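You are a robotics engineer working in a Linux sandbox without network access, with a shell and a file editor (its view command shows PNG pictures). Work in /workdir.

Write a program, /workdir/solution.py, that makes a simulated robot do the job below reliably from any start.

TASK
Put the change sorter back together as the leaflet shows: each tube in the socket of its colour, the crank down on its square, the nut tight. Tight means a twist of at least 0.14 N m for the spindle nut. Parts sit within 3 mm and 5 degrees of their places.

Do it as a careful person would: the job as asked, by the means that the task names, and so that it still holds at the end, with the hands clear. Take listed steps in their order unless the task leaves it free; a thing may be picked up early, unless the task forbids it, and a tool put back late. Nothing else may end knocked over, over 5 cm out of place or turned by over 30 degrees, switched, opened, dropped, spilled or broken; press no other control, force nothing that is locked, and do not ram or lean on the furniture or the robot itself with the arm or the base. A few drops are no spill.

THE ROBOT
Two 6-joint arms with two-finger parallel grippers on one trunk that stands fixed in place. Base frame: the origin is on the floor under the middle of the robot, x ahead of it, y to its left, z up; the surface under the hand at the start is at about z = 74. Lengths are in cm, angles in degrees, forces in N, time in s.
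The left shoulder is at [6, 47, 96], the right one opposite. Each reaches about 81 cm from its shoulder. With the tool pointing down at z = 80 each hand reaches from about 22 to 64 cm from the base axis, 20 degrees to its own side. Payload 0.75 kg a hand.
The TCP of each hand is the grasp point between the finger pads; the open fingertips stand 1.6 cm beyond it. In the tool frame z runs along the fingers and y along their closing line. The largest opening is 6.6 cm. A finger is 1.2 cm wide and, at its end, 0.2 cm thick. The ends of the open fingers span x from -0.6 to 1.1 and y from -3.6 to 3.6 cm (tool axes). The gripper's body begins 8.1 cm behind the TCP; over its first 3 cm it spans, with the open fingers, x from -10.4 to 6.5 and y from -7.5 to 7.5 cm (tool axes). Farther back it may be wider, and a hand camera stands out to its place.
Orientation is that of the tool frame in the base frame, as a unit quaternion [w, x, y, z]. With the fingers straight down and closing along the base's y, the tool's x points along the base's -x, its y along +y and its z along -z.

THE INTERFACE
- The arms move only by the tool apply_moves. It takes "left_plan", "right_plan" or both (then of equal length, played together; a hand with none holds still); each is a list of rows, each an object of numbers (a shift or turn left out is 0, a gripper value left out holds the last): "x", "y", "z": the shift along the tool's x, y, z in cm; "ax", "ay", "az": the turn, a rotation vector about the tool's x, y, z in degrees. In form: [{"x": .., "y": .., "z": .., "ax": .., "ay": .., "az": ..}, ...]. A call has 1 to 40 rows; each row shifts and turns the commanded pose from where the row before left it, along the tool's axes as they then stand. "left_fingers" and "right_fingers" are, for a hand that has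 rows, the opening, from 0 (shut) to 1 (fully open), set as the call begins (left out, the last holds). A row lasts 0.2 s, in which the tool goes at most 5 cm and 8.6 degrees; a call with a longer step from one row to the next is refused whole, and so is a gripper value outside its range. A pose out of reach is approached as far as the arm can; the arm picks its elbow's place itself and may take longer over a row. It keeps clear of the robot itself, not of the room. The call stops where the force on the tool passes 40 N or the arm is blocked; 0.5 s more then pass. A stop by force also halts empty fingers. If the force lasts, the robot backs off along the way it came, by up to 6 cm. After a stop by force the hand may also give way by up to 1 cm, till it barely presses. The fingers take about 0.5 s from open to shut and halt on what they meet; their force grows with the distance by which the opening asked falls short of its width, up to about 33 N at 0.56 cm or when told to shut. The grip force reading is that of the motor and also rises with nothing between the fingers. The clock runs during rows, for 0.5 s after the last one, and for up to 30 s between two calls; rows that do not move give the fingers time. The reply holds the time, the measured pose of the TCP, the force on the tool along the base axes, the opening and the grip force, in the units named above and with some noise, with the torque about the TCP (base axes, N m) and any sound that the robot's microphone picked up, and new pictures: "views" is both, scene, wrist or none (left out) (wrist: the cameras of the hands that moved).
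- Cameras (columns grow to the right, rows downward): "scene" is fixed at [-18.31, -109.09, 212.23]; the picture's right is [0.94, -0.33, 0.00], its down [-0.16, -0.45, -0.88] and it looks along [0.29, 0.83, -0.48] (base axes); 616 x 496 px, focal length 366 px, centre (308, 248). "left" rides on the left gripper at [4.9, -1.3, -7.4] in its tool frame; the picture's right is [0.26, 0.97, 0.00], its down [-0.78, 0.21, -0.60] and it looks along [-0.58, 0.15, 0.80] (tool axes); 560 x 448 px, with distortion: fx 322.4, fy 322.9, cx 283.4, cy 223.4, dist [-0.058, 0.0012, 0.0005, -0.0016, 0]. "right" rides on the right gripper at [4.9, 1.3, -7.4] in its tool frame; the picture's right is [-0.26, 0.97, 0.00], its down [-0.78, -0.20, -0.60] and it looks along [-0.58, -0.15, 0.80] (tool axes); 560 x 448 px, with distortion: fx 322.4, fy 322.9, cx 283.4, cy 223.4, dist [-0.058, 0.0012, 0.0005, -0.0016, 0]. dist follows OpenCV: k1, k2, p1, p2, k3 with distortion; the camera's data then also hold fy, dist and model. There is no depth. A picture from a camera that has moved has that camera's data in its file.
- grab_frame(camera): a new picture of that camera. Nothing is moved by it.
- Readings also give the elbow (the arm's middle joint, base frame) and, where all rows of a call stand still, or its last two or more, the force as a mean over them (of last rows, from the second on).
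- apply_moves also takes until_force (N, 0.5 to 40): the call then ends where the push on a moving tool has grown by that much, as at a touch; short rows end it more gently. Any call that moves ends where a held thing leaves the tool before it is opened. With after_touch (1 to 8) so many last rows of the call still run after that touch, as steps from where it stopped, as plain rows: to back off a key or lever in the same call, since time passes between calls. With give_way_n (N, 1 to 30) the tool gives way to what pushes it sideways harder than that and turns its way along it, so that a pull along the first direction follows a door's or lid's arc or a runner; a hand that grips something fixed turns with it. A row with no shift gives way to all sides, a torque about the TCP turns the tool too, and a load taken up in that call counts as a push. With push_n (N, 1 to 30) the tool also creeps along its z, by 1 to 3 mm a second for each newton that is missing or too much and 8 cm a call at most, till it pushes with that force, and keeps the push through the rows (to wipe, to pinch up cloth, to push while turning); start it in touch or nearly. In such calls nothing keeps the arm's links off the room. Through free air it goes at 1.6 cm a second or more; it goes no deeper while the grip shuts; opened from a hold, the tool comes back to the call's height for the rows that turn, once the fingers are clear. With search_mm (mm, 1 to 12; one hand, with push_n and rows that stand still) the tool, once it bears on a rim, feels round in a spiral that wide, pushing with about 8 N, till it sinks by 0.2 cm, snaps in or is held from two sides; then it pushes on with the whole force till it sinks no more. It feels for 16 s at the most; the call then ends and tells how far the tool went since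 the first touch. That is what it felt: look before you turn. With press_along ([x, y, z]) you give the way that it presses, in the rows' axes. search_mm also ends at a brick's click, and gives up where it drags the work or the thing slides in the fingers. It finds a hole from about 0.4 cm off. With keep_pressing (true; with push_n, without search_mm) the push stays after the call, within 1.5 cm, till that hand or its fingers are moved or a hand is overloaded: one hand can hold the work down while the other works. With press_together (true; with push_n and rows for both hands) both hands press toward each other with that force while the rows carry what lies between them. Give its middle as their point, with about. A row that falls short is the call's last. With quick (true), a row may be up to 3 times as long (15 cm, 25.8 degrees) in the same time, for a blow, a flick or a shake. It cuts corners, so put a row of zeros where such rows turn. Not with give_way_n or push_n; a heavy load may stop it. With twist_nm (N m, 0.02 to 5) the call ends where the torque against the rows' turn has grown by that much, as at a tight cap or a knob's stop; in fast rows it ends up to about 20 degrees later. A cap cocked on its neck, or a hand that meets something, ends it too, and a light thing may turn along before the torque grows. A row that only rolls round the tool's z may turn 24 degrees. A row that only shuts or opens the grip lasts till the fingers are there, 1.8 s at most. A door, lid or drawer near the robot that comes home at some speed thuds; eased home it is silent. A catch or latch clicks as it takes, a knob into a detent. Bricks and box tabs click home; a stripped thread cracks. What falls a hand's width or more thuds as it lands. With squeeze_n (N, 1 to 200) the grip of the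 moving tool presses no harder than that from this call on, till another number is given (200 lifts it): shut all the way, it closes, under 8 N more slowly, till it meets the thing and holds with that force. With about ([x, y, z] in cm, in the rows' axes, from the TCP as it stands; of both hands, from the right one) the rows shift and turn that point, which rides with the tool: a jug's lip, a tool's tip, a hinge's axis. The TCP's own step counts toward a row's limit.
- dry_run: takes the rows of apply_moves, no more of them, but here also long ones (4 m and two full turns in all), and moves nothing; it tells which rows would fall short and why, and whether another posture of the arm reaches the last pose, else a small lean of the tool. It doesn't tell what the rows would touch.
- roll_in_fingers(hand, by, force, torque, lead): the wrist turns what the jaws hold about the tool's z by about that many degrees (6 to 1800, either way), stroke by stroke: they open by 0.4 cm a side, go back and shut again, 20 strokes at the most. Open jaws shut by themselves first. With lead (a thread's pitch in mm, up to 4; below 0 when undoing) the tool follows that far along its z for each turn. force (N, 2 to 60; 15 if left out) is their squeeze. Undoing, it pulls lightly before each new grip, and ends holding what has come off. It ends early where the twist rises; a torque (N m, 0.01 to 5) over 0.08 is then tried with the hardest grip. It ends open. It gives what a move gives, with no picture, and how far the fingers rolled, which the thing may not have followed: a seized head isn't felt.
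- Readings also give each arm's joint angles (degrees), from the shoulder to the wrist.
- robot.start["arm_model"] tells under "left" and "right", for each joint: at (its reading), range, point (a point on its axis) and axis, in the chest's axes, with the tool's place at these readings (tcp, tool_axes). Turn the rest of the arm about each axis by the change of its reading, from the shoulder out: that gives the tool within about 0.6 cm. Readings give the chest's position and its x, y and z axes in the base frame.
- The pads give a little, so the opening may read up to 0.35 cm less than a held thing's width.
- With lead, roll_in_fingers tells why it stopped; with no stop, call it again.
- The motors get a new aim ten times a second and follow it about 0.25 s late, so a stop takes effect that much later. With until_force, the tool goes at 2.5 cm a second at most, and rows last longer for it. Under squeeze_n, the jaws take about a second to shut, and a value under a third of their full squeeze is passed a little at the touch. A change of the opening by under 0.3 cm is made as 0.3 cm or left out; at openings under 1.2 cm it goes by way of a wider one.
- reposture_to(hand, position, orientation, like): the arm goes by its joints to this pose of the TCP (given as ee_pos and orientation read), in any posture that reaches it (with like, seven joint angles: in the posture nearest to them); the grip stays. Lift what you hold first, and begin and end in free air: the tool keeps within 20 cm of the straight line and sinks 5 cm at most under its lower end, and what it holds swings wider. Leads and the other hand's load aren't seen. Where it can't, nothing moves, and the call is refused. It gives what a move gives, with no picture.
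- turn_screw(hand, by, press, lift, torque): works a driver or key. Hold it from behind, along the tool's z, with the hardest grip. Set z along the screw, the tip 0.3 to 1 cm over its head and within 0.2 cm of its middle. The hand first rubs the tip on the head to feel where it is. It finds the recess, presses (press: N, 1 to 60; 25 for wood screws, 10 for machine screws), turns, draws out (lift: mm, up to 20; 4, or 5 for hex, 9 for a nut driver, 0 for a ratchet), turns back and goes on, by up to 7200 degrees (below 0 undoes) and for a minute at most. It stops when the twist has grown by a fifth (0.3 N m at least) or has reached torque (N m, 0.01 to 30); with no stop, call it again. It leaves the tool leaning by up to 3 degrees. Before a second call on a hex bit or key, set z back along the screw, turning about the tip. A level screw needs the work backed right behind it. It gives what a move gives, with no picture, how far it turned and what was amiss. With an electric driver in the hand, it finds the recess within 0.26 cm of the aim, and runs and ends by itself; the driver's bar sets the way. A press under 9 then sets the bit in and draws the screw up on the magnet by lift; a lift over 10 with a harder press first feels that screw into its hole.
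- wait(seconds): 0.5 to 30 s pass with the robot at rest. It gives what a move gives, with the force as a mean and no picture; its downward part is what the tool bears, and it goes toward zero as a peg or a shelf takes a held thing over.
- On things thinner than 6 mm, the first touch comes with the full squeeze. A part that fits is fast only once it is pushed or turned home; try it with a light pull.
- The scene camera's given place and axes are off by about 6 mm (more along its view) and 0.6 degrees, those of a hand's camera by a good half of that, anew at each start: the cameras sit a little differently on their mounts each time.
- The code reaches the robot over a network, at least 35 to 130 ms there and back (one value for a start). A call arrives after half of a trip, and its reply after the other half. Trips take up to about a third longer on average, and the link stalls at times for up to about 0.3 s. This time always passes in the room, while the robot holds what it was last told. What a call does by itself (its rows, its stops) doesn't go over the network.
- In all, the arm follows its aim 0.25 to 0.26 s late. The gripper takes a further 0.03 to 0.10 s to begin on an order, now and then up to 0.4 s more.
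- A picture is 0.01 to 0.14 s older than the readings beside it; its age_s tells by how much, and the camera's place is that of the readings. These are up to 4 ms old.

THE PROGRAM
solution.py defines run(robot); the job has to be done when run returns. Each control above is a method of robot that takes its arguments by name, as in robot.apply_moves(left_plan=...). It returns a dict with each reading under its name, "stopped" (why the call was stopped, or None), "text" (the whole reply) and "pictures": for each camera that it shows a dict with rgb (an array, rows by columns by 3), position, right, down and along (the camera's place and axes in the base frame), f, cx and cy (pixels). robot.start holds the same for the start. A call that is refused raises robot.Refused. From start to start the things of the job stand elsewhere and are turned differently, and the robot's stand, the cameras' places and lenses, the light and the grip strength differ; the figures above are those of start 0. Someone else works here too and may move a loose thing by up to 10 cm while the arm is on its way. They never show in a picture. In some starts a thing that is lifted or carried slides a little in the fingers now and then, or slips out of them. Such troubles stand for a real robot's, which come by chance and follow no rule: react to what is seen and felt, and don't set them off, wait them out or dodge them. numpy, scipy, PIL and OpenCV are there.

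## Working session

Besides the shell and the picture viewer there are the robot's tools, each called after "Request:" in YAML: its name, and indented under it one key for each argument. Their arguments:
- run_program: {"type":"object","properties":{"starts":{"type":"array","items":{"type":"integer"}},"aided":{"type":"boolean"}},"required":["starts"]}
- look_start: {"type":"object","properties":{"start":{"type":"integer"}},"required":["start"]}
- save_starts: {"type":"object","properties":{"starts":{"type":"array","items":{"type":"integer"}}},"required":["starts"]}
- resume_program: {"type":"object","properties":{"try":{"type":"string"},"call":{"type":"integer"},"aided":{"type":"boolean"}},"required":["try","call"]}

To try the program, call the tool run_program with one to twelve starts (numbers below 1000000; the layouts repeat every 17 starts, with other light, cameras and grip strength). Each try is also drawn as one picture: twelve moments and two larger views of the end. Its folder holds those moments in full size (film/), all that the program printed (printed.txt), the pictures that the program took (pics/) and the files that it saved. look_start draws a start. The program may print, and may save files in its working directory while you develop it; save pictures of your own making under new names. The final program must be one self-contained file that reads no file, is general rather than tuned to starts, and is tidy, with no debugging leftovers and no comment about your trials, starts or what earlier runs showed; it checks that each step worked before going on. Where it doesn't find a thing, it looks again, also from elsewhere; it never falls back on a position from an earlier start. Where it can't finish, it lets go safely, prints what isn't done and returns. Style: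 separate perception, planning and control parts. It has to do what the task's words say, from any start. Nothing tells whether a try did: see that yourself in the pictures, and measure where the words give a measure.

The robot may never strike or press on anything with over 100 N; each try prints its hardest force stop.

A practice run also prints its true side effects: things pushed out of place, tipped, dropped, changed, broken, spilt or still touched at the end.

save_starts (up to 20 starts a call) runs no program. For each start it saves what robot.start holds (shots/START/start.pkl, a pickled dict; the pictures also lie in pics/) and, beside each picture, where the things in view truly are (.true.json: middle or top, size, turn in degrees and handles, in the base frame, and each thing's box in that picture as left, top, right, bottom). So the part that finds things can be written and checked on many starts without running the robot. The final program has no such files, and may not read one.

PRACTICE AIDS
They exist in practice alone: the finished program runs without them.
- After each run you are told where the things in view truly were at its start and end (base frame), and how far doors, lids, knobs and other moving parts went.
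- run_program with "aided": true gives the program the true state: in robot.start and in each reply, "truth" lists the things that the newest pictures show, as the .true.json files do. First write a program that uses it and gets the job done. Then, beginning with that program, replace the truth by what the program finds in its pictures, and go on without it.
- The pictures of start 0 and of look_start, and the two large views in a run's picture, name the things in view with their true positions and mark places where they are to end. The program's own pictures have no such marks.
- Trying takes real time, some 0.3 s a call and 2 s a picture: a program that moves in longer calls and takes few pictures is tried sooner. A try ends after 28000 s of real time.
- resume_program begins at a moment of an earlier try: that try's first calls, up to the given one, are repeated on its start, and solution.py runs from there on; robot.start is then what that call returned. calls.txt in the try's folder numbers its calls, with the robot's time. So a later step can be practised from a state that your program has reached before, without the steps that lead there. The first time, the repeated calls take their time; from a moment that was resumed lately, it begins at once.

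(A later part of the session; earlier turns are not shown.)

```bash
cd /workdir && cat src/d_world.py
```

```text
# =============================================================================
# Perception: where the hands and the parts truly are
# =============================================================================

TABLE_LEVEL = 74.0
WORK_AREA = np.array([[16, -56], [86, 62]])
TABLE_SPOTS = np.array([(x, y, 0) for x in np.arange(19, 83, 3.0) for y in np.arange(-52, 58, 3.0)])


def covariance(lengths, angles):
    """Covariance of a twist with these standard deviations."""
    return np.diag(np.r_[np.broadcast_to(lengths, 3), np.radians(np.broadcast_to(angles, 3))] ** 2)


def on_table(length, angle, pose=np.eye(4)):
    """Covariance of a part at this pose that may slide and turn on the table."""
    tilt = 3 if has_fallen(pose) else 0.05
    carry = np.kron(np.eye(2), pose[:3, :3].T)
    return carry @ covariance((length, length, tilt / 20), (tilt, tilt, angle)) @ carry.T


def upright(pose):
    """The pose stood upright at z = 0."""
    return shift(*pose[:2, 3]) @ turn('z', yaw_of(pose))


def has_fallen(pose):
    return lean_of(pose) > 50


def lying_poses(part):
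    """The poses, upright first, in which a part may lie on the table."""
    return np.array([np.eye(4), *part.shape.resting(part.falls)])


class World:
    """A Kalman filter over the errors of both arms and the poses of the parts.

    Each pose is kept in the frame of its holder: the table, a hand or another part.
    """

    OFFSETS = np.array([1.3, 1.2, 1.1, 2.7, 2.2, 3.2])
    GIVE = np.array([0, 0.4, 0.6, 0.3, 0.3, 0])
    FLEX = np.array([0.1, 0.1, 0.12, 0.15, 0.15, 0.15])
    FLEX_TRAVEL = 40.0
    MODEL_ERROR = covariance(0.012, 0.12)

    def __init__(self, start):
        cameras = [hand + ' camera' for hand in HANDS]
        sizes = {**dict.fromkeys(HANDS, 18), **dict.fromkeys(['table', *cameras, *PARTS], 6)}
        ends = np.cumsum(list(sizes.values()))
        self.slots = {name: slice(end - size, end) for (name, size), end in zip(sizes.items(), ends)}
        self.spread = np.zeros((ends[-1],) * 2)
        self.linkages = {hand: Linkage(hand) for hand in HANDS}
        self.holders, self.poses, self.joints, self.openings = {}, {}, {}, {}
        self.put('table', None, shift(z=TABLE_LEVEL), covariance((0, 0, 0.3), 0))
        for hand, camera in zip(HANDS, cameras):
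            self.put(camera, hand, CAMERA_MOUNT[hand], covariance(0.25, 0.4))
            self.joints[hand] = read_joints(hand, start)
            self._block(hand)[:] = np.diag(np.r_[self.OFFSETS, self.GIVE, self.FLEX] ** 2)
        self.read(start)

    def _block(self, name):
        return self.spread[self.slots[name], self.slots[name]]

    def _map(self, name, rows):
        """Makes the errors of one name this linear function of all the errors."""
        change = np.eye(len(self.spread))
        change[self.slots[name]] = rows
        self.spread = change @ self.spread @ change.T

    def read(self, reply):
        """Takes in the readings of a reply."""
        for hand in HANDS:
            joints = read_joints(hand, reply)
            kept = np.exp(-np.abs(joints - self.joints[hand]).max() / self.FLEX_TRAVEL)
            self.linkages[hand].errors[2] *= kept
            self._map(hand, np.eye(len(self.spread))[self.slots[hand]] * np.repeat([1, 1, kept], 6)[:, None])
            self._block(hand)[12:, 12:] += np.diag(self.FLEX ** 2) * (1 - kept ** 2)
            self.joints[hand], self.openings[hand] = joints, reply[hand + '_gripper_width']

    def locate(self, name):
        """A pose in the base frame, and the twist there that each of the errors gives it."""
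        motion = np.zeros((6, len(self.spread)))
        if name is None:
            return np.eye(4), motion
        if name in HANDS:
            frames, pose = self.linkages[name].chain(self.joints[name])
            twists = joint_twists(frames)
            motion[:, self.slots[name]] = np.hstack([twists, twists * joint_loads(self.joints[name]), twists])
        else:
            holder, motion = self.locate(self.holders[name])
            pose = holder @ self.poses[name]
            motion[:, self.slots[name]] = adjoint(pose)
        return pose, motion

    def between(self, frame, name):
        """A pose in the frame of another, and the twist in its own axes that each error gives it."""
        (origin, origin_motion), (pose, motion) = self.locate(frame), self.locate(name)
        return inverse(origin) @ pose, adjoint(inverse(pose)) @ (motion - origin_motion)

    def pose(self, name, frame=None):
        return self.between(frame, name)[0]

    def doubt(self, name, frame=None):
        """Covariance of a pose in the frame of another."""
        motion = self.between(frame, name)[1]
        return motion @ self.spread @ motion.T

    def knows(self, name):
        """Whether the place of a thing, and of all that holds it, is known."""
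        return name is None or name in HANDS or (name in self.holders and self.knows(self.holders[name]))

    def parts(self):
        return [name for name in PARTS if self.knows(name)]

    def put(self, name, holder, pose, spread):
        self.holders[name], self.poses[name] = holder, pose
        self._map(name, 0)
        self._block(name)[:] = spread

    def forget(self, name):
        del self.holders[name], self.poses[name]

    def loosen(self, name, spread):
        self._block(name)[:] += spread

    def play(self, name, slide, give=0.0):
        """Covariance of how a held part slides and swings on the pads, and how they give."""
        carry = adjoint(inverse(self.poses[name]) @ shift(z=0.7))
        return carry @ covariance((slide, give, slide), (10 * give, 25 * slide, 10 * give)) @ carry.T

    def hand_over(self, name, holder, spread):
        """Gives a part, where it is, to another holder."""
        self.poses[name], motion = self.between(holder, name)
        self.holders[name] = holder
        self._map(name, motion)
        self.loosen(name, spread)

    def observe(self, frame, name, pose, information, gradient=0):
        """Takes in what is known of a pose in the frame of another."""
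        total, identity = np.zeros(len(self.spread)), np.eye(len(self.spread))
        for _ in range(3):
            estimate, motion = self.between(frame, name)
            pull = motion.T @ (gradient - information @ pose_twist(inverse(pose) @ estimate))
            damping = np.linalg.inv(identity + self.spread @ motion.T @ information @ motion)
            step = damping @ (self.spread @ pull - total)
            total += step
            for hand in HANDS:
                self.linkages[hand].errors += step[self.slots[hand]].reshape(3, 6)
            for body in self.poses:
                self.poses[body] = self.poses[body] @ twist_pose(step[self.slots[body]])
        spread = damping @ self.spread
        self.spread = (spread + spread.T) / 2

    def take_in(self, hand, name, sighting):
        """Takes in a sighting by a hand's camera, trusting it no more than the models deserve."""
        share = np.linalg.inv(np.eye(6) + sighting.information @ self.MODEL_ERROR)
        self.observe(hand + ' camera', name, sighting.pose, share @ sighting.information, share @ sighting.gradient)

    def balls(self, hand):
        """Centres and radii of balls that cover an arm, without its fingers."""
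        return self.linkages[hand].balls(self.joints[hand], BODY_BALLS)


def is_good(seen):
    return seen is not None and seen.edges > 0.42 and seen.colours > np.interp(seen.edges, [0.45, 0.6], [0.5, 0.25])


def is_bad(seen):
    return seen.shown > 0.55 and (seen.edges < 0.4 or (seen.edges < 0.55 and seen.colours < 0.25))


class Vision:
    """Finds the parts in the hand cameras' pictures and keeps the world up to date."""

    def __init__(self, world, start):
        self.world = world
        self.lenses = {hand: Lens(start['pictures'][hand]) for hand in HANDS}
        self.greys = {hand: [] for hand in HANDS}
        self.misses = dict.fromkeys(PARTS, 0)
        self.last_poses = {'base': shift(45, 0, TABLE_LEVEL)}
        self.fitted = set()
        self.random = np.random.default_rng(0)
        self.log = []

    def develop(self, hand, data):
        """The picture that a hand's camera has just taken, by the table's colour in its first ones."""
        lens, rgb, greys, cover = self.lenses[hand], data['rgb'], self.greys[hand], self.cover(hand)
        if len(greys) < 5:
            spots = transform(self.world.pose('table', hand + ' camera'), TABLE_SPOTS[TABLE_SPOTS[:, 0] < 68])
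            spots = spots[lens.sees(spots, cover) & (np.linalg.norm(spots, axis=1) > 25)]
            if len(spots) > 35:
                greys.append(np.median(sample(cv2.blur(rgb, (5, 5)), lens.project(spots)[None])[0], 0))
        return Picture(hand, lens, rgb, np.median(greys or rgb[np.isinf(cover)], 0), cover)

    def cover(self, hand):
        """Depth of the robot at each pixel of a hand's camera."""
        world, camera = self.world, hand + ' camera'
        centres, radii = world.balls(OTHER_HAND[hand])
        return self.lenses[hand].cover([(world.pose(each, camera), world.openings[each]) for each in HANDS], 3,
                                       zip(transform(inverse(world.pose(camera)), centres), radii))

    def calibrate(self, picture):
        """Finds how the camera sits on its hand from the empty fingers."""
        world, hand = self.world, picture.hand
        fingers, expected = Fingers(world.openings[hand]), world.pose(hand, hand + ' camera')
        spread = world.doubt(hand, hand + ' camera') + World.MODEL_ERROR
        picture.cover = np.full_like(picture.cover, np.inf)
        pose, _ = seek_outline(fingers, expected, spread, picture, (), self.random)
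        sighting = fit_outline(fingers, pose, expected, spread, picture, (), (12, 6, 3))
        if sighting and sighting.edges > 0.5:
            world.take_in(hand, hand, sighting)
        picture.cover = self.cover(hand)

    def others(self, picture, name, pose):
        """The parts that may hide some of a part at this pose, in the camera's frame."""
        world, shape, bodies = self.world, PARTS[name].shape, []
        middle = transform(pose, shape.centre[None])[0]
        places = {other: world.pose(other, picture.hand + ' camera') for other in world.parts()}
        places.update({other: pose @ world.poses[other] for other in world.poses if world.holders[other] == name})
        for other, place in places.items():
            body = PARTS[other].shape
            centre = transform(place, body.centre[None])[0]
            nearest = middle * np.clip(centre @ middle / (middle @ middle), 0, 1)
            if other != name and np.linalg.norm(centre - nearest) < shape.radius + body.radius:
                bodies.append((body, place))
        return bodies

    def sight(self, picture, name, slack=0):
        """Fits a known part to the picture, near where it is thought to be."""
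        camera, shape = picture.hand + ' camera', PARTS[name].shape
        expected = self.world.pose(name, camera)
        spread = self.world.doubt(name, camera) + 4 * World.MODEL_ERROR + slack
        others = self.others(picture, name, expected)
        pose, score = seek_outline(shape, expected, spread, picture, others, self.random)
        return fit_outline(shape, pose, expected, spread, picture, others) if np.isfinite(score) else None

    def track(self, picture, name):
        """Follows a part; tells if it is where it should be, or None if the picture cannot tell."""
        world = self.world
        if np.linalg.norm(world.pose(name, picture.hand + ' camera')[:3, 3]) > 62:
            return None
        seen = self.sight(picture, name)
        if seen is None or seen.shown < 0.12:
            return None
        if name not in self.fitted and (seen.edges < 0.58 or not is_good(seen)):
            holder = world.holders[name]
            slack = (world.play(name, 0.3, 0.03) if holder in HANDS else
                     on_table(0.8, 6, world.poses[name]) if holder == 'table' else covariance(0.35, 5))
            loose = self.sight(picture, name, slack)
            if is_good(loose) and loose.shown > 0.3 and loose.edges > seen.edges + 0.09:
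                world.loosen(name, slack)
                seen = loose
        self.log.append((picture.hand, name, seen))
        if is_good(seen):
            world.take_in(picture.hand, name, seen)
            return True
        return False if is_bad(seen) else None

    def seeds(self, picture, name, level):
        """Places at this level over the table, not yet taken, at which the picture shows a part's key colour."""
        world, colour = self.world, PARTS[name].key[0]
        camera = world.pose(picture.hand + ' camera', 'table')
        middles, areas = picture.blobs(colour, 25)
        if not len(areas):
            return []
        rays = picture.lens.rays(middles) @ camera[:3, :3].T
        depths = (level - camera[2, 3]) / np.minimum(rays[:, 2], -1e-3)
        places = camera[:3, 3] + depths[:, None] * rays
        shares = areas * (depths / picture.lens.focal[0]) ** 2 / PARTS[name].patch
        usable = ((depths < 70) & (shares > 0.15) & (shares < 3.5)
                  & ((places[:, :2] > WORK_AREA[0]) & (places[:, :2] < WORK_AREA[1])).all(1))
        for other in world.parts():
            if other != name:
                local, shape = transform(world.pose('table', other), places), PARTS[other].shape
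                usable &= ((local < shape.low - 0.3) | (local > shape.high + 0.3))[:, :2].any(1)
        return places[usable][:4]

    def guesses(self, picture, name):
        """Poses on the table near which a part may be; one that was lost may have fallen over, or not moved."""
        part, last = PARTS[name], self.last_poses.get(name)
        for rest in lying_poses(part)[:1 if last is None else None]:
            key = transform(rest, np.array([part.key[1]]))[0]
            yaws = range(0, 360 if has_fallen(rest) else part.symmetry, 20)
            for place, yaw in product(self.seeds(picture, name, key[2]), yaws):
                yield shift(*place) @ turn('z', yaw) @ shift(*-key) @ rest
        if last is not None:
            yield upright(last)

    def discover(self, picture, name):
        """The best sighting of a part anywhere on the table."""
        part, camera = PARTS[name], picture.hand + ' camera'
        table, table_doubt = self.world.pose('table', camera), self.world.doubt('table', camera)
        key, slack, guesses = shift(*part.key[1]), part.key[2], []
        for guess in self.guesses(picture, name):
            carry, ray = adjoint(inverse(guess)), unit(inverse(table @ guess @ key)[:3, 3])
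            free = carry @ table_doubt @ carry.T + on_table(30, 9, guess)
            across = (np.eye(3) - np.outer(ray, ray)) @ adjoint(inverse(key))[:3] / slack
            spread = np.linalg.inv(np.linalg.inv(free) + across.T @ across)
            others = self.others(picture, name, table @ guess)
            guesses.append((*seek_outline(part.shape, table @ guess, spread, picture, others, self.random),
                            spread, others))
        sightings = []
        for pose, _, spread, others in sorted(guesses, key=lambda guess: -guess[1])[:3]:
            pose, _ = seek_outline(part.shape, pose, spread / 3, picture, others, self.random)
            sightings.append(fit_outline(part.shape, pose, pose, spread, picture, others))
        return max(filter(None, sightings), key=lambda seen: seen.edges * seen.colours * seen.shown ** 0.3, default=None)

    def find(self, picture, name):
        """Seeks a part anywhere on the table; tells if it was found."""
        world, seen = self.world, self.discover(picture, name)
        shown, colours = (0.4, 0.5) if name == 'base' else (0.8, 0.7)
        if not is_good(seen) or seen.shown < shown or seen.colours < colours:
            return False
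        pose = world.pose(picture.hand + ' camera', 'table') @ seen.pose
        pose = min(upright(pose) @ lying_poses(PARTS[name]), key=lambda rest: gap(rest, pose)[1])
        world.put(name, 'table', pose, on_table(20, 30, pose))
        world.take_in(picture.hand, name, seen)
        if name == 'stand' and 'shield' not in world.poses:
            world.put('shield', 'stand', shift(z=STAND_FLOOR), covariance((0.3, 0.05, 0.03), (2, 0.3, 0.5)))
        return True

    def update(self, pictures):
        """Follows the known parts and seeks the missing ones; returns the names of those seen."""
        world, verdicts = self.world, {}
        for picture in pictures:
            for name in sorted(PARTS, key=lambda name: -PARTS[name].patch):
                if world.knows(name):
                    verdicts.setdefault(name, []).append(self.track(picture, name))
                elif name not in world.poses and name != 'shield' and (name == 'base' or world.knows('base')):
                    verdicts.setdefault(name, []).append(self.find(picture, name) or None)
        for name, verdict in verdicts.items():
            self.misses[name] = 0 if any(verdict) else self.misses[name] + verdict.count(False)
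        return {name for name, verdict in verdicts.items() if any(verdict)}
```

```bash
cd /workdir && cat src/e_planning.py src/f_control.py
```

```text
# =============================================================================
# Planning
# =============================================================================

APPROACH = 7.0      # how far behind a grasp the hand stops to look
LIFT = 4.0          # how far a part is lifted from where it stood
HOVER = 1.2         # how far above its first touch a part is held to be looked at
OPEN_ROOM = 2.2     # how far from everything a hand stays while it travels
STROKE_WORTH = 800  # the cost of a stroke, times its span

# The spans of distance, and of angle from the vertical, from which to look.
ViewStyle = namedtuple('ViewStyle', 'distances slants may_stay')
SURVEY_VIEW = ViewStyle((38, 46), (0, 30), False)
CLOSE_VIEW = ViewStyle((22, 36), (5, 35), False)
SIDE_VIEW = ViewStyle((20, 42), (35, 75), True)

# offset: how the part's frame is turned, by its symmetry or by tipping it, for the grasp;
# passing: a pose in the air, and the transfer by which the other hand takes the part on from there.
Transfer = namedtuple('Transfer', 'cost hand grasp offset seat passing', defaults=[None] * 5)
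NO_TRANSFER = Transfer(np.inf)


class Obstacles:
    """The table, and the bodies and balls that a hand has to keep clear of."""

    def __init__(self, table, bodies, balls=None):
        self.table, self.bodies, self.balls = table, bodies, balls

    def clearance(self, centres, radii):
        """Least gap, up to 3 cm, that each set of balls leaves to the obstacles."""
        points = centres.reshape(-1, 3)
        radii = np.broadcast_to(radii, centres.shape[:-1]).ravel()
        gaps = np.minimum(points[:, 2] - self.table + 0.4 - radii, 3.0)
        for shape, pose in self.bodies:
            local = transform(inverse(pose), points)
            near = np.flatnonzero(((local > shape.low - 3 - radii[:, None])
                                   & (local < shape.high + 3 + radii[:, None])).all(1))
            gaps[near] = np.minimum(gaps[near], shape.distance(local[near]) - radii[near])
        if self.balls is not None:
            for centre, radius in zip(*self.balls):
                gaps = np.minimum(gaps, np.linalg.norm(points - centre, axis=1) - radii - radius - 3.0)
        return gaps.reshape(centres.shape[:-1]).min(-1)

    def hides(self, points, eye):
        """Which of the points something hides from the eye."""
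        rays = unit(eye - points)
        hidden = np.zeros(len(points), bool)
        for shape, pose in self.bodies:
            local = transform(inverse(pose), np.vstack([points + 0.5 * rays, eye]))
            hidden |= shape.hides(local[:-1], local[-1])
        if self.balls is not None:
            offsets = self.balls[0][:, None] - points
            along = np.clip((offsets * rays).sum(2), 0, np.linalg.norm(eye - points, axis=1))
            misses = np.linalg.norm(offsets - along[..., None] * rays, axis=2)
            hidden |= (misses < self.balls[1][:, None] + 0.4).any(0)
        return hidden

    def arm_clearance(self, linkage, joints, carried):
        return self.clearance(*linkage.balls(joints, carried))


def equivalents(pose, period):
    """The pose turned about its z by each multiple of the period."""
    return pose @ turn('z', np.arange(0, 360, period))


def station_costs(linkage, grasps, poses, rise, obstacles=None, letting_go=False, leeway=0.0):
    """Cost of each grasp (rows) on a part at each pose (columns), with the way to and from it.

    It is high near the ends of the arm's reach and near obstacles, and infinite beyond the leeway.
    """
    tools = poses[None] @ np.array([grasp.pose for grasp in grasps])[:, None]
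    joints = linkage.solve(np.array([tools, tools @ shift(z=-2.5), tools @ shift(z=-APPROACH), shift(z=rise) @ tools]))
    margin = np.minimum(joint_margin(joints) + 10 * leeway, 2 * (spare_reach(joints) + leeway))
    costs = np.where(margin > 0.3, 12 / (np.maximum(margin, 0) + 1) + (joints[..., 3] / 90) ** 2, np.inf).max(0)
    if obstacles is not None:
        openings = np.array([release_opening(grasp.width) if letting_go else grasp.opening for grasp in grasps])
        for opening in np.unique(openings):
            chosen = np.isfinite(costs) & (openings == opening)[:, None]
            room = obstacles.arm_clearance(linkage, joints[:, chosen], hand_balls(opening)).min(0)
            costs[chosen] += np.where(room + leeway > 0.02, 4 * np.maximum(1 - room / 0.8, 0) ** 2, np.inf)
    return costs


def release_opening(width):
    return max(width + 0.6, 1.3)


def rise_over(seat):
    """How far above its place a part is held to be looked at."""
    return max([ledge.height for ledge in seat.ledges], default=0) + HOVER


def seat_costs(linkage, grasps, host, seat, obstacles=None, leeway=0.0):
    """Cost of each grasp (rows) at each of a seat's equal places (columns).

    Also the span of the clockwise stroke that is best made from there, which is none without a thread.
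    """
    lowest = seat.slide - seat.thread
    targets = equivalents(host @ seat.pose @ shift(z=lowest), seat.turns)
    costs = station_costs(linkage, grasps, targets, rise_over(seat) - lowest, obstacles, True, leeway)
    if not seat.thread:
        return costs, np.zeros_like(costs)
    spans = np.arange(0, 181, seat.turns)
    worst = np.maximum.accumulate([np.roll(costs, span // seat.turns, 1) for span in spans])[spans >= 40]
    totals = STROKE_WORTH / spans[spans >= 40, None, None] + 2 * worst
    return totals.min(0), spans[spans >= 40][totals.argmin(0)]


def cheapest(transfers):
    return min([NO_TRANSFER, *transfers], key=lambda transfer: transfer.cost)


def plan_picks(linkage, part, pose, obstacles, tips=(0,)):
    """The ways, best first, in which a hand can pick a part up, tipping it by one of the tips."""
    offsets = np.concatenate(equivalents(about((0, 0, STRIP_LEVEL), turn('x', tips))[:, None], part.symmetry))
    costs = station_costs(linkage, part.grasps, pose @ offsets, LIFT, obstacles) + lean_of(offsets) / 2
    picks = [Transfer(row.min() / 2 + grasp.cost, linkage.hand, grasp, offsets[row.argmin()])
             for grasp, row in zip(part.grasps, costs) if np.isfinite(row.min())]
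    return sorted(picks, key=lambda pick: pick.cost)


def plan_transfer(linkages, part, pose, host, seat, obstacles, tips=(0,)):
    """The best hand and grasp to take a part from its pose to a seat."""
    transfers = []
    for linkage in linkages:
        picks = plan_picks(linkage, part, pose, obstacles, tips)
        if picks:
            costs = seat_costs(linkage, [pick.grasp for pick in picks], host, seat, obstacles)[0].min(1)
            transfers += [pick._replace(cost=pick.cost + cost, seat=seat) for pick, cost in zip(picks, costs)]
    return cheapest(transfers)


def hand_gaps(first, second):
    """The gap that two hands leave between them, for each first (rows) and each second grasp (columns)."""
    balls = hand_balls(3.0, coarse=True)
    these, those = (transform(np.array([grasp.pose for grasp in grasps]), balls[:, :3]) for grasps in (first, second))
    return np.array([(np.linalg.norm(those[:, :, None] - centres, axis=3) - balls[:, 3:] - balls[:, 3]).min((1, 2))
                     for centres in these])


def plan_passing(linkages, part, pose, host, seat, obstacles, tips=(0,)):
    """A transfer in which one hand picks a part up and passes it to the other."""
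    meetings = np.concatenate([equivalents(shift(x, y, obstacles.table + 17), ROUND)
                               for x, y in product((24, 30), (-8, 0, 8))])
    transfers = []
    for giver, taker in permutations(linkages):
        picks = plan_picks(giver, part, pose, obstacles, tips)[:60]
        ends = seat_costs(taker, part.grasps, host, seat, obstacles)[0].min(1) + [grasp.cost for grasp in part.grasps]
        if not picks:
            continue
        gives, takes = [pick.grasp for pick in picks], [part.grasps[i] for i in np.argsort(ends)[:60]]
        totals = ((station_costs(giver, gives, meetings, 0) + [[pick.cost] for pick in picks])[:, None]
                  + station_costs(taker, takes, meetings, LIFT) + np.sort(ends)[:60, None]
                  + np.where(hand_gaps(gives, takes) > 3.0, 0, np.inf)[..., None])
        for i, j, k in zip(*np.unravel_index(np.argsort(totals, None)[:300], totals.shape)):
            held = giver.solve(meetings[k] @ gives[i].pose)
            beside = Obstacles(obstacles.table, obstacles.bodies, giver.balls(held, hand_balls(0, coarse=True)))
            coming = taker.solve(meetings[k] @ takes[j].pose @ shift(z=-APPROACH))
            if (beside.arm_clearance(taker, coming, hand_balls(takes[j].opening)) > OPEN_ROOM + 0.4
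                    and obstacles.clearance(transform(meetings[k], part.shape.samples), 0) > OPEN_ROOM + 0.6):
                second = Transfer(0, taker.hand, takes[j], np.eye(4), seat)
                transfers.append(picks[i]._replace(cost=totals[i, j, k], seat=seat, passing=(meetings[k], second)))
                break
    return cheapest(transfers)


def free_spots(part, obstacles, random):
    """Some poses on the table, in its frame, where a part can stand with room all round."""
    spots = np.array([(x, y, 0) for x in np.arange(27, 56, 2.0) for y in np.arange(-42, 43, 2.0)])
    extent = np.linalg.norm(part.shape.samples[:, :2], axis=1).max()
    room = Obstacles(0, obstacles.bodies).clearance((spots + [0, 0, obstacles.table + 1])[:, None], extent + 1)
    return shift(*random.permutation(spots[room > 2.0])[:70].T)


def plan_relay(linkages, part, pose, host, seat, obstacles, random):
    """A transfer to a spot on the table from which a second one reaches the seat."""
    table = shift(z=obstacles.table)
    spots = equivalents(free_spots(part, obstacles, random)[:, None], ROUND)
    legs = np.full((2, spots.shape[0] * spots.shape[1]), np.inf)
    for linkage in linkages:
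        ends = (station_costs(linkage, part.grasps, equivalents(pose, part.symmetry), LIFT, obstacles),
                seat_costs(linkage, part.grasps, host, seat, obstacles)[0])
        for leg, end in zip(legs, ends):
            costs = end.min(1) + [grasp.cost for grasp in part.grasps]
            chosen = [i for i in np.argsort(costs)[:40] if np.isfinite(costs[i])]
            if chosen:
                middle = station_costs(linkage, [part.grasps[i] for i in chosen], table @ np.concatenate(spots), LIFT)
                np.minimum(leg, (middle + costs[chosen, None]).min(0), out=leg)
    totals = legs.reshape(2, len(spots), -1, part.symmetry // ROUND).min(2).sum(0)
    best = NO_TRANSFER
    for i in np.argsort(totals.min(1))[:8]:
        spot = spots[i, totals[i].argmin()]
        first = plan_transfer(linkages, part, pose, table, Seat('table', spot, part.symmetry), obstacles)
        cost = max(first.cost, plan_transfer(linkages, part, table @ spot, host, seat, obstacles).cost)
        if cost < best.cost:
            best = first._replace(cost=cost)
    return best


def plan_righting(linkages, part, pose, obstacles, random):
    """A transfer that sets a fallen part down upright or, if it is squat, so nearly that it drops onto its foot."""
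    spots = np.concatenate(equivalents(free_spots(part, obstacles, random)[:12, None], 30))
    stances = part.shape.resting([0, 20, -20, 35, -35, 50, -50] if part.shape.high[2] < 4 else [0])
    places, transfers = np.concatenate([spots @ stance for stance in stances]), []
    for linkage in linkages:
        for pick in plan_picks(linkage, part, pose, obstacles):
            costs = station_costs(linkage, [pick.grasp], shift(z=obstacles.table) @ places, LIFT, obstacles, True)[0]
            costs += pick.cost + lean_of(places) / 15
            transfers.append(pick._replace(cost=costs.min(), seat=Seat('table', places[costs.argmin()], 360)))
    return cheapest(transfers)


def plan_set_down(linkage, part, grasp, obstacles, random):
    """A seat on the table for a part that is held by this grasp."""
    seats = [Seat('table', spot, ROUND) for spot in free_spots(part, obstacles, random)[:30]]
    return min(seats, default=None,
               key=lambda seat: seat_costs(linkage, [grasp], shift(z=obstacles.table), seat, obstacles)[0].min())


def plan_route(linkage, start, goal, carried, obstacles):
    """Way points in joint angles that lead clear of the obstacles to the goal, or None."""
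    def room(first, second):
        return obstacles.arm_clearance(linkage, linkage.line(first, second, 1.5, 5.0), carried).min()

    def gateways(joints):
        """Postures in the open that are easily reached from this one."""
        tool, here = linkage.tool(joints), obstacles.arm_clearance(linkage, joints, carried)
        inward = unit(SHOULDER[linkage.hand][:2] - tool[:2, 3])
        options = linkage.solve(np.array([shift(*(back * inward), up) @ tool @ shift(z=-draw)
                                          for up, back, draw in product((0, 3, 7, 12, 18, 26), (0, 7, 16), (0, 6))]))
        options[0] = joints
        options = options[joint_margin(options) > min(joint_margin(joints) - 0.1, 1)]
        options = options[obstacles.arm_clearance(linkage, options, carried) > OPEN_ROOM + 0.2]
        return [option for option in options if room(joints, option) > min(here - 0.35, 1.5)]

    routes = [[out, into] for out, into in product(gateways(start), gateways(goal))]
    routes.sort(key=lambda route: np.linalg.norm(np.diff([start, *route, goal], axis=0)[:, :5], axis=1).sum())
    routes = routes[:20] + routes[20::5] + [[out, resting_joints(linkage), into] for out, into in routes[::11]]
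    for route in routes:
        if all(room(first, second) > OPEN_ROOM for first, second in zip(route, route[1:])):
            return route + [goal]
    return None


def resting_joints(linkage):
    return linkage.solve(shift(24, 48 * SIDE[linkage.hand], 108) @ DOWN)


def plan_view(linkage, joints, lens, points, weights, style, obstacles, random, across=None):
    """Joint angles, best first, at which the hand's camera sees the most of the points.

    With across, the place of another camera, views that cross its line of sight are preferred.
    """
    count, middle = 5000, np.average(points, 0, weights)
    aims = points[random.choice(len(points), count, p=weights / weights.sum())]
    aims += random.uniform(0, 1, (count, 1)) * (middle - aims)
    cameras = (shift(*aims.T) @ turn('z', random.uniform(0, 360, count))
               @ turn('y', 180 - random.uniform(*style.slants, count))
               @ turn('z', random.uniform(0, 360, count))
               @ shift(z=-random.uniform(*style.distances, count))
               @ turn('x', random.uniform(-18, 4, count)))
    mount = CAMERA_MOUNT[linkage.hand]
    angles = linkage.solve(cameras @ inverse(mount))
    usable = (joint_margin(angles) > 8) & (cameras[:, 0, 3] > 22) & (np.abs(cameras[:, 1, 3]) < 58)
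    usable[usable] = obstacles.arm_clearance(linkage, angles[usable], hand_balls(FULL_OPENING)) > 2.9
    angles = angles[usable]
    if style.may_stay and obstacles.arm_clearance(linkage, joints, hand_balls(FULL_OPENING)) > 2.0:
        angles = np.vstack([angles, joints])
    cameras = linkage.tool(angles) @ mount

    sights = cameras[:, None, :3, 3] - points
    ranges = np.linalg.norm(sights, axis=2)
    slants = np.degrees(np.arccos(sights[..., 2] / ranges))
    fingers = lens.cover([(inverse(mount), FULL_OPENING)], 12)
    worth = (weights * lens.sees(transform(inverse(cameras), points), fingers, 15)
             * np.minimum(style.distances[0] / ranges, 1) * (slants < style.slants[1] + 18))
    travel = np.abs(angles - joints).max(1, initial=0)
    ease = np.where(travel > 0, 1 - travel / 500, 1.2)
    if across is not None:
        crossing = np.cross(unit(cameras[:, :3, 3] - middle), unit(across - middle))
        ease *= 0.3 + np.linalg.norm(crossing, axis=1)
    scores = {i: ease[i] * (worth[i] * ~obstacles.hides(points, cameras[i, :3, 3])).sum()
              for i in np.argsort(-worth.sum(1) * ease)[:60]}
    return [angles[i] for i in sorted(scores, key=scores.get, reverse=True)[:6]]


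# =============================================================================
# Control
# =============================================================================

HARDEST = 200       # the squeeze that sets the fingers no limit


class Trouble(Exception):
    """A step did not go as planned, and may be tried again."""


class Defeat(Exception):
    """The job cannot be finished."""


class Arm:
    """Drives one soft arm in joint angles, making up for its sag and its friction."""

    SAG = np.array([0, 1.3, 0.5, 0, 0, 0])
    FRICTION = np.array([0.25, 0.3, 0.3, 0.2, 0.25, 0.2])
    LOADED_FRICTION = np.array([0, 0.5, 0.25, 0, 0, 0])
    MOST_LAG = np.array([1.0, 0.4])
    COMMAND_LOW = np.array([-174, -103, 15, -174, -104, -174])
    COMMAND_HIGH = np.array([174, 69.8, 177, 174, 125, 174])

    def __init__(self, robot, hand, on_reply):
        self.robot, self.hand, self.on_reply = robot, hand, on_reply
        self.nominal = Linkage(hand)
        # By joint: what its sag and its friction differ from the model, and the covariance of the two.
        self.lags = np.zeros((6, 2))
        self.lag_spread = np.tile(np.diag([0.3, 0.15]) ** 2, (6, 1, 1))
        self.reply = robot.start
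        self.command = self.joints = read_joints(hand, robot.start)

    def note(self, reply):
        self.reply, self.joints = reply, read_joints(self.hand, reply)
        self.opening = reply[self.hand + '_gripper_width']
        self.on_reply(reply)

    def _command_for(self, joints, heading=0):
        loads = joint_loads(joints)
        sag = self.SAG * loads + self.lags[:, 0]
        friction = self.FRICTION + self.LOADED_FRICTION * np.abs(loads) + self.lags[:, 1]
        return np.clip(joints - sag + friction * heading, self.COMMAND_LOW, self.COMMAND_HIGH)

    def _learn(self, start, goal, heading):
        """Corrects each moved joint's sag and friction by where it came to rest."""
        travel, miss, stretch = np.abs(goal - start), self.joints - goal, self.nominal.stretch(goal)
        # A nearly straight arm stops short of stretching out, which tells nothing about its joints.
        miss -= np.interp(goal[2], [40, 55], [1, 0]) * (miss @ stretch) * stretch
        self.lag_spread += np.diag([0.2, 0.06]) ** 2 * min(travel[:5].max() / 40 + 0.004, 1)
        for joint in np.flatnonzero(np.abs(heading) == 1):
            row, spread = np.array([1, -heading[joint]]), self.lag_spread[joint]
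            gain = spread @ row / (row @ spread @ row + 0.17 ** 2)
            self.lags[joint] = np.clip(self.lags[joint] + gain * np.clip(miss[joint], -1, 1), -self.MOST_LAG, self.MOST_LAG)
            self.lag_spread[joint] -= np.outer(gain, row @ spread)

    def take_over(self):
        """Sets the commanded pose outright, to where it holds the arm as it stands."""
        self.command = self._command_for(self.joints)
        pose = self.nominal.tool(self.command)
        orientation = np.roll(Rotation.from_matrix(pose[:3, :3]).as_quat(), 1)
        self.note(self.robot.reposture_to(hand=self.hand, position=pose[:3, 3].tolist(),
                                           orientation=orientation.tolist()))

    def _rows_to(self, command):
        """Rows from the last commanded pose to this one."""
        rows = []
        for joints in self.nominal.line(self.command, command, 4.8, 8.3):
            twist = pose_twist(inverse(self.nominal.tool(self.command)) @ self.nominal.tool(joints))
            values = np.r_[twist[:3], np.degrees(twist[3:])].tolist()
            rows.append(dict(zip(('x', 'y', 'z', 'ax', 'ay', 'az'), values)))
            self.command = joints
        return rows

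    def _send(self, rows, **options):
        for first in range(0, len(rows), 40):
            last = first + 40 >= len(rows)
            chosen = {key: value for key, value in options.items() if last or key != 'views'}
            self.note(self.robot.apply_moves(**{self.hand + '_plan': rows[first:first + 40]}, **chosen))
            stop = self.reply['stopped']
            if stop:
                self.take_over()
                raise Trouble(f'the {self.hand} arm was stopped ({stop})')

    def follow(self, path, dwell=1, learn=True, relax=True, **options):
        """Moves through these joint angles, one to a row, then eases off so that no joint creeps on."""
        start, rows, heading = self.joints, [], np.zeros(6)
        for previous, joints in zip([start, *path], path):
            heading = np.clip(heading + (joints - previous) / 0.12, -1, 1)
            rows += self._rows_to(self._command_for(joints, heading))
        rows += [{}] * dwell
        if relax:
            rows += self._rows_to(self._command_for(path[-1]))
        self._send(rows, **options)
        if learn:
            self._learn(start, path[-1], heading)

    def hold(self, rows=1, **options):
        """Stands still for some rows."""
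        self._send([{}] * rows, **options)

    def set_fingers(self, opening, **options):
        self.hold(3, **{self.hand + '_fingers': min(opening / FULL_OPENING, 1.0)}, **options)

    def shut(self, squeeze=HARDEST):
        self.set_fingers(0, squeeze_n=squeeze)

    def twist(self):
        """The torque about the vertical on the tool, with the joints' friction in it."""
        return self.reply[self.hand + '_wrist_torque'][2]
```

```bash
cd /workdir && cat src/g_workbench.py src/h_delivery.py
```

```text
# =============================================================================
# Control: both arms, with their cameras, among the parts
# =============================================================================

class Workbench:
    """Looks, and moves either hand clear of everything that is known to be on the table."""

    LEAFLET = Shape(9, Box((70, 100), (-60, 18), (0, 27), GLASS))
    CALIBRATION_LOOKS, SURVEY_VIEWS = 8, 30

    def __init__(self, robot):
        self.robot = robot
        self.world = World(robot.start)
        self.vision = Vision(self.world, robot.start)
        self.arms = {hand: Arm(robot, hand, self.world.read) for hand in HANDS}
        self.random = np.random.default_rng(1)
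        self.looks = 0
        self.wary = True        # whether to keep above wherever a missing part might stand

    def held(self, hand):
        return [name for name in self.world.parts() if self.world.holders[name] == hand]

    def missing(self):
        return [name for name in PARTS if not self.world.knows(name)]

    def obstacles(self, hand=None, without=(), ahead=()):
        """What may be in the way of a hand, with the postures ahead of the other; with no hand, the things alone."""
        world, table = self.world, self.world.pose('table')
        bodies = [(PARTS[name].shape, world.pose(name)) for name in world.parts()
                  if name not in without and world.holders[name] != hand]
        bodies.append((self.LEAFLET, table))
        if self.missing() and self.wary:
            height = max(PARTS[name].shape.high[2] for name in self.missing()) + 0.5
            bodies.append((Shape(9, Box((17, 95), (-70, 70), (0, height), GLASS)), table))
            bodies += [(Shape(9, Box(*zip(PARTS[name].shape.low, PARTS[name].shape.high), GLASS)), pose)
                       for name, pose in self.vision.last_poses.items() if name in self.missing()]
        balls = None
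        if hand:
            other = OTHER_HAND[hand]
            postures = np.vstack([world.joints[other], *ahead])
            centres, radii = world.linkages[other].balls(postures, hand_balls(world.openings[other], coarse=True))
            balls = np.concatenate(centres), np.tile(radii, len(postures))
        return Obstacles(table[2, 3], bodies, balls)

    def carried(self, hand, opening=None):
        """Balls, in the tool's axes, that cover a hand and what it holds."""
        balls = [hand_balls(max(opening or 0, self.world.openings[hand]))]
        for name in self.held(hand):
            points = transform(self.world.pose(name, hand), PARTS[name].shape.samples)
            balls.append(np.c_[points, np.full(len(points), 0.2)])
        return np.vstack(balls)

    def look(self, *hands):
        """Takes and reads pictures; returns the names of the parts that were seen."""
        reply = self.robot.apply_moves(views='wrist', **{hand + '_plan': [{}] for hand in hands})
        for arm in self.arms.values():
            arm.note(reply)
        for name in self.held('left') + self.held('right'):
            self.world.loosen(name, self.world.play(name, 0.04))
        self.pictures = [self.vision.develop(hand, reply['pictures'][hand]) for hand in hands]
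        self.looks += 1
        if self.looks <= self.CALIBRATION_LOOKS:
            for picture in self.pictures:
                self.vision.calibrate(picture)
        return self.vision.update(self.pictures)

    def make_way(self, hand, postures):
        """Sends the other arm to rest if it is near any of these postures."""
        if self.crowded(hand, postures):
            self.rest(OTHER_HAND[hand])

    def crowded(self, hand, joints):
        other_arm = Obstacles(0, [], self.obstacles(hand).balls)
        return other_arm.arm_clearance(self.world.linkages[hand], joints, self.carried(hand)).min() < 1.0

    def travel(self, hand, goal, opening=None, yield_way=True):
        """Takes an arm round the obstacles to these joint angles; tells if there was a way."""
        arm, linkage = self.arms[hand], self.world.linkages[hand]
        route = None
        if not self.crowded(hand, goal):
            route = plan_route(linkage, arm.joints, goal, self.carried(hand, opening), self.obstacles(hand))
        if route is None:
            return yield_way and self.rest(OTHER_HAND[hand]) and self.travel(hand, goal, opening, False)
        path = []
        for leg, (first, second) in enumerate(zip([arm.joints, *route], route)):
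            if np.abs(second - first).max() > 0.01:
                line = linkage.line(first, second, 2.2 if leg in (0, len(route) - 1) else 4.2, 7.4)
                path += [(first + line[0]) / 2, *line[:-1], (np.vstack([first, line])[-2] + second) / 2, second]
        fingers = {} if opening is None or self.held(hand) else {hand + '_fingers': opening / FULL_OPENING}
        arm.follow(path or [goal], **fingers)
        return True

    def rest(self, hand):
        return self.travel(hand, resting_joints(self.world.linkages[hand]), yield_way=False)

    def line_to(self, hand, pose, step):
        """Joint angles that take a tool straight to a pose."""
        start = self.world.pose(hand)
        twist = pose_twist(inverse(start) @ pose)
        count = int(np.max(np.divide(gap(start, pose), [step, 3 * step]))) + 1
        return self.reach(hand, np.array([start @ twist_pose(twist * (i + 1) / count) for i in range(count)]))

    def reach(self, hand, tools, tolerance=0.4):
        """Joint angles that bring a tool this near to each of the poses."""
        linkage = self.world.linkages[hand]
        path = np.clip(linkage.solve(tools, JOINT_LOW[2]), JOINT_LOW - 4, JOINT_HIGH + 1)
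        if np.linalg.norm((linkage.tool(path) - tools)[..., :3, 3], axis=-1).max() > tolerance:
            raise Trouble(f'the {hand} hand cannot reach far enough')
        return path

    def back_off(self, hand):
        """Draws a hand back along its fingers, or as nearly so as it can."""
        tools = self.world.pose(hand) @ shift(z=-np.arange(1, APPROACH + 0.1))
        self.arms[hand].follow(self.reach(hand, tools, np.inf))

    def glide(self, hand, pose, step=1.5, **options):
        self.arms[hand].follow(self.line_to(hand, pose, step), **options)

    def settle(self, hand, pose, tolerance, point=(0, 0, 0), tries=3):
        """Glides to a pose, and corrects until a point of the tool is near enough its place."""
        for _ in range(tries):
            self.glide(hand, pose)
            if gap(pose @ shift(*point), self.world.pose(hand) @ shift(*point))[0] < tolerance:
                break

    def view(self, hand, points, weights, style, across=None, opening=FULL_OPENING, ahead=()):
        """Brings a hand's camera to where it sees the points; tells if it got there."""
        here = self.arms[hand].joints
        views = plan_view(self.world.linkages[hand], here, self.vision.lenses[hand],
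                          points, weights, style, self.obstacles(hand, ahead=ahead), self.random, across)
        return any(np.allclose(joints, here) or self.travel(hand, joints, opening, False) for joints in views)

    def points_on(self, name, count):
        points = transform(self.world.pose(name), PARTS[name].shape.samples)
        return points[::len(points) // count + 1]

    def inspect(self, hand, name, style=CLOSE_VIEW):
        """Looks closely at a part; tells if it was seen."""
        points = self.points_on(name, 80)
        return self.view(hand, points, np.ones(len(points)), style) and name in self.look(hand)

    def lose(self, name):
        """Forgets where a part is."""
        note('lose', name)
        poses = {each: self.world.pose(each) for each in self.world.parts()}
        self.world.forget(name)
        self.vision.last_poses.update({each: pose for each, pose in poses.items() if not self.world.knows(each)})
        self.vision.misses[name] = 0

    def coverage(self, picture, spots):
        """How well, from 0 to 1, a picture would show a part that stood on each of the spots."""
        camera = self.world.pose(picture.hand + ' camera')
        local = transform(inverse(camera), np.array([spots, spots + [0, 0, 5]]))
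        ranges = np.linalg.norm(local[0], axis=1)
        return (picture.lens.sees(local, picture.cover, 25).all(0) * np.minimum(45 / ranges, 1) ** 2
                * (camera[2, 3] - spots[:, 2] > 0.66 * ranges) * ~self.obstacles().hides(spots, camera[:3, 3]))

    def survey(self, least_views=0):
        """Looks over the table from changing places until every part on it is accounted for."""
        world = self.world
        spots = TABLE_SPOTS + [0, 0, TABLE_LEVEL + 1.5]
        spots = spots[self.LEAFLET.distance(TABLE_SPOTS) > 0]
        coverage = np.zeros(len(spots))
        for count in range(self.SURVEY_VIEWS):
            for name in world.parts():
                if self.vision.misses[name] >= 2 and world.holders[name] == 'table':
                    self.lose(name)
            if count >= least_views and not self.missing():
                return
            weights = 0.3 ** coverage
            for name, pose in self.vision.last_poses.items():
                if name in self.missing():
                    weights = np.where(np.linalg.norm(spots[:, :2] - pose[:2, 3], axis=1) < 14,
                                       13 * 0.3 ** coverage, weights)
            shares = {hand: weights * np.interp(spots[:, 1] * SIDE[hand], [-16, 0], [1e-6, 1]) for hand in HANDS}
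            if count % 3 == 0:
                hand = max(HANDS, key=lambda hand: shares[hand].sum() / (5 if self.held(hand) else 1))
                self.rest(OTHER_HAND[hand])
            self.view(hand, spots, shares[hand], SURVEY_VIEW, opening=FULL_OPENING - 1.2 * (count % 2))
            self.look(hand)
            coverage += self.coverage(self.pictures[0], spots) + 0.15 * shares[hand] / shares[hand].max()
        raise Defeat('not found: ' + ', '.join(self.missing()))


# =============================================================================
# Control: setting a part into its seat
# =============================================================================

def grasp_on(world, name):
    """The grasp by which a part is now held."""
    hand = world.holders[name]
    return Grasp(world.pose(hand, name), world.openings[hand], FULL_OPENING, 0)


class Station:
    """A hand at work on a part over its seat, with the other camera watching. Heights count from the seat."""

    def __init__(self, bench, name, seat, grasps):
        """Chooses the best of each hand's grasps, and of the seat's equal places."""
        self.bench, self.world, self.name, self.seat = bench, bench.world, name, seat
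        choices = []
        for hand, options in grasps.items():
            costs, spans = seat_costs(self.world.linkages[hand], options, self.world.pose(seat.host), seat,
                                      bench.obstacles(without=[name]), leeway=0.3)
            choices += [(costs[i, j], hand, options[i], spans[i, j], j) for i, j in enumerate(costs.argmin(1))]
        self.cost, self.hand, self.grasp, self.span, index = min(choices, key=lambda choice: choice[0] + choice[2].cost)
        self.place = equivalents(seat.pose, seat.turns)[index]
        self.arm, self.linkage = bench.arms[self.hand], self.world.linkages[self.hand]
        self.cameras = (self.hand,) if seat.host == 'table' else HANDS
        note('station', name, seat.host, self.hand, self.cost, self.span)

    def frame(self):
        return self.world.pose(self.seat.host) @ self.place

    def grip(self):
        """The pose of the tool in the part's frame."""
        return self.grasp.pose

    def tool_at(self, height, aside=np.eye(4)):
        """The pose of the tool that holds the part at this height, and so far from over its place."""
        return self.frame() @ shift(z=height) @ aside @ self.grip()

    def offset(self):
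        """The part's pose, seen from its place."""
        return inverse(self.frame()) @ self.world.pose(self.name)

    def height(self):
        return self.offset()[2, 3]

    def ahead(self):
        """Postures that the arm is going to take."""
        low = self.tool_at(self.seat.slide, turn('z', -np.arange(0, self.span + 1, 15)))
        return self.linkage.solve(np.array([self.tool_at(rise_over(self.seat)), *low, *(low @ shift(z=-APPROACH))]))

    def watch(self):
        """Brings the other camera to where it sees the seat and the part, most of all its outer ends."""
        if self.seat.host == 'table':
            return
        own, base = PARTS[self.name].shape.samples, self.bench.points_on('base', 90)
        radii = np.linalg.norm(own[:, :2], axis=1)
        own = own[self.bench.random.choice(len(own), 50, p=radii ** 8 / (radii ** 8).sum())]
        own = transform(self.frame() @ shift(z=self.seat.ledges[-1].height + 0.5), own)
        nearness = 1 / (3 + np.linalg.norm(base - self.frame()[:3, 3], axis=1)) ** 2
        weights = np.r_[np.full(len(own), 1 / len(own)), nearness / nearness.sum()]
        self.bench.view(OTHER_HAND[self.hand], np.vstack([own, base]), weights, SIDE_VIEW,
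                        self.world.pose(self.hand + ' camera')[:3, 3], ahead=self.ahead())

    def look(self, slide):
        """Looks at the part and the base, which a slide of that length may have nudged."""
        self.world.loosen('base', on_table(slide / 3, slide))
        self.bench.look(*self.cameras)
        if self.bench.vision.misses['base'] >= 2:
            raise Trouble('the base is not where it was')


class Delivery(Station):
    """Takes a held part to a seat and sets it in."""

    # The way onto a ledge: the share of the lead, the height over it, the share of the tilt, the press in N.
    LANDING = [(1, 0.2, 1, 0), (1, 0, 1, 0), (0.3, -0.05, 1, 0.4), (-0.3, -0.1, 1, 0.7),
               (-1.2, -0.15, 1, 0.9), (-0.6, -0.2, 0.5, 0.9), (0, -0.3, 0, 0.8)]
    LEAD = 0.17
    TRIES = 8

    def __init__(self, bench, name, seat):
        super().__init__(bench, name, seat, {bench.world.holders[name]: [grasp_on(bench.world, name)]})

    def grip(self):
        return self.world.pose(self.hand, self.name)

    def is_past(self, ledge):
        corners = transform(self.offset(), np.pad(ledge.corners, [(0, 0), (0, 1)]))
        return corners[:, 2].max() < ledge.height - 0.25

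    def look(self, slide):
        """Looks at the part, which may have slid that far in the fingers."""
        self.world.loosen(self.name, self.world.play(self.name, slide, slide / 4))
        super().look(slide)

    def pressing(self, tool, force):
        """Joint angles at which the tool presses the part down with this force."""
        joints = self.bench.reach(self.hand, tool)
        return joints + force * self.linkage.bend(joints, self.world.pose(self.name)[:3, 3])

    def approach(self):
        """Carries the part over its seat and brings the other camera to watch."""
        bench, hover = self.bench, rise_over(self.seat)
        stops = self.linkage.solve(np.array([self.tool_at(hover + rise) for rise in np.arange(HOVER, 11)]))
        room = bench.obstacles(without=[self.name]).arm_clearance(self.linkage, stops, bench.carried(self.hand))
        bench.make_way(self.hand, self.ahead())
        best = (np.minimum(room, OPEN_ROOM + 0.3) - 9 * (joint_margin(stops) < 0)).argmax()
        if not bench.travel(self.hand, stops[best]):
            raise Trouble(f'no way to the seat of the {self.name}')
        self.watch()
        self.look(0.1)
        bench.glide(self.hand, self.tool_at(hover))
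        self.look(0.03)

    def lower(self, height):
        """Lets the part down along its guides, a stretch at a time."""
        while self.height() > height + 2.4:
            before = self.height()
            self.bench.glide(self.hand, self.tool_at(max(before - 2.4, height + 1.0)), 0.5, learn=False)
            self.look(0.08)
            note('lower', self.name, pose_twist(self.offset()))
            if self.height() > before - 0.3:
                raise Trouble(f'the {self.name} jams')

    def land(self, ledge):
        """Feels the part past a ledge: its low edge goes in first and is drawn against its side."""
        bench, turns = self.bench, self.seat.turns
        ways = turn('z', np.arange(turns / 2, 360, turns))[:, :3, 0]
        outward = ways[(ways @ inverse(self.frame())[:3] @ np.r_[SHOULDER[self.hand], 1]).argmin()] * (ledge.tilt != 0)
        for attempt in range(self.TRIES):
            stray = twist_pose(bench.random.normal(size=6) * min(attempt, 4) * [0.035, 0.035, 0, 0, 0, 0.006])

            def tool(lead, rise, tilt):
                turning = tilt * ledge.tilt * np.cross(outward, [0, 0, 1]) + [0, 0, lead * ledge.swing * (-1) ** attempt]
                aside = twist_pose(np.r_[lead * self.LEAD * outward, np.radians(turning)])
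                return self.tool_at(ledge.height + rise, stray @ aside)

            bench.settle(self.hand, tool(1, 0.5, 1), 0.15, self.world.pose(self.name, self.hand)[:3, 3], 2)
            note('aimed', self.name, pose_twist(self.offset()))
            self.arm.follow([self.pressing(tool(*row[:3]), row[3]) for row in self.LANDING], learn=False)
            self.look(0.08)
            note('landed', self.name, attempt, pose_twist(self.offset()), self.height() - ledge.height, self.is_past(ledge))
            if self.is_past(ledge):
                return
            self.rise_to(ledge.height + 0.8)
            self.look(0.05)
        raise Trouble(f'the {self.name} does not go in')

    def insert(self):
        """Takes the part past each ledge and down to its seat."""
        for ledge in self.seat.ledges:
            if not self.is_past(ledge):
                self.lower(ledge.height)
                self.land(ledge)
        self.lower(self.seat.slide)
        home = self.tool_at(min(self.seat.slide, self.height()))
        self.arm.follow([*self.bench.line_to(self.hand, home, 0.5), self.pressing(home, 0.6)], learn=False)
        note('home', self.name, pose_twist(self.offset()))
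        if self.seat.thread:
            self.start_thread()

    def start_thread(self):
        """Gives the nut a first stroke, pressing it down, and tries with a light pull whether it has caught."""
        self.arm.shut(8)
        turns = turn('z', -np.linspace(0, self.span, int(self.span / 4)))
        self.arm.follow([self.pressing(tool, 1.5) for tool in self.tool_at(0, turns)], learn=False)
        self.bench.glide(self.hand, self.tool_at(0.8, turns[-1]), 0.4, learn=False)
        self.look(0.15)
        note('pulled', pose_twist(self.offset()))
        if not self.is_past(self.seat.ledges[0]):
            raise Trouble('the thread has not caught')
        self.bench.glide(self.hand, self.tool_at(self.height(), turns[-1]), learn=False)

    def release(self):
        """Lets go of the part and draws the hand back."""
        self.place = self.place @ turn('z', yaw_of(self.offset()))
        self.arm.set_fingers(release_opening(self.arm.opening) + 0.2)
        self.expect(max(self.height(), 0))
        self.bench.back_off(self.hand)

    def expect(self, drop=0.0):
        """Takes it that the part has gone into its place from this height."""
        if self.seat.host == 'table':
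            tilt = lean_of(self.place)
            self.world.put(self.name, 'table', upright(self.place), on_table(0.3 + tilt / 50, 3 + tilt / 5))
        else:
            self.world.put(self.name, self.seat.host, self.place,
                           covariance((0.05, 0.05, 0.12 + drop / 3), (0.8, 0.8, 2)))
        self.bench.vision.misses[self.name] = 0

    def rise_to(self, height):
        rise = max(height - self.height(), 0.5)
        self.bench.glide(self.hand, shift(z=rise) @ self.world.pose(self.hand), 0.6, learn=False)
```

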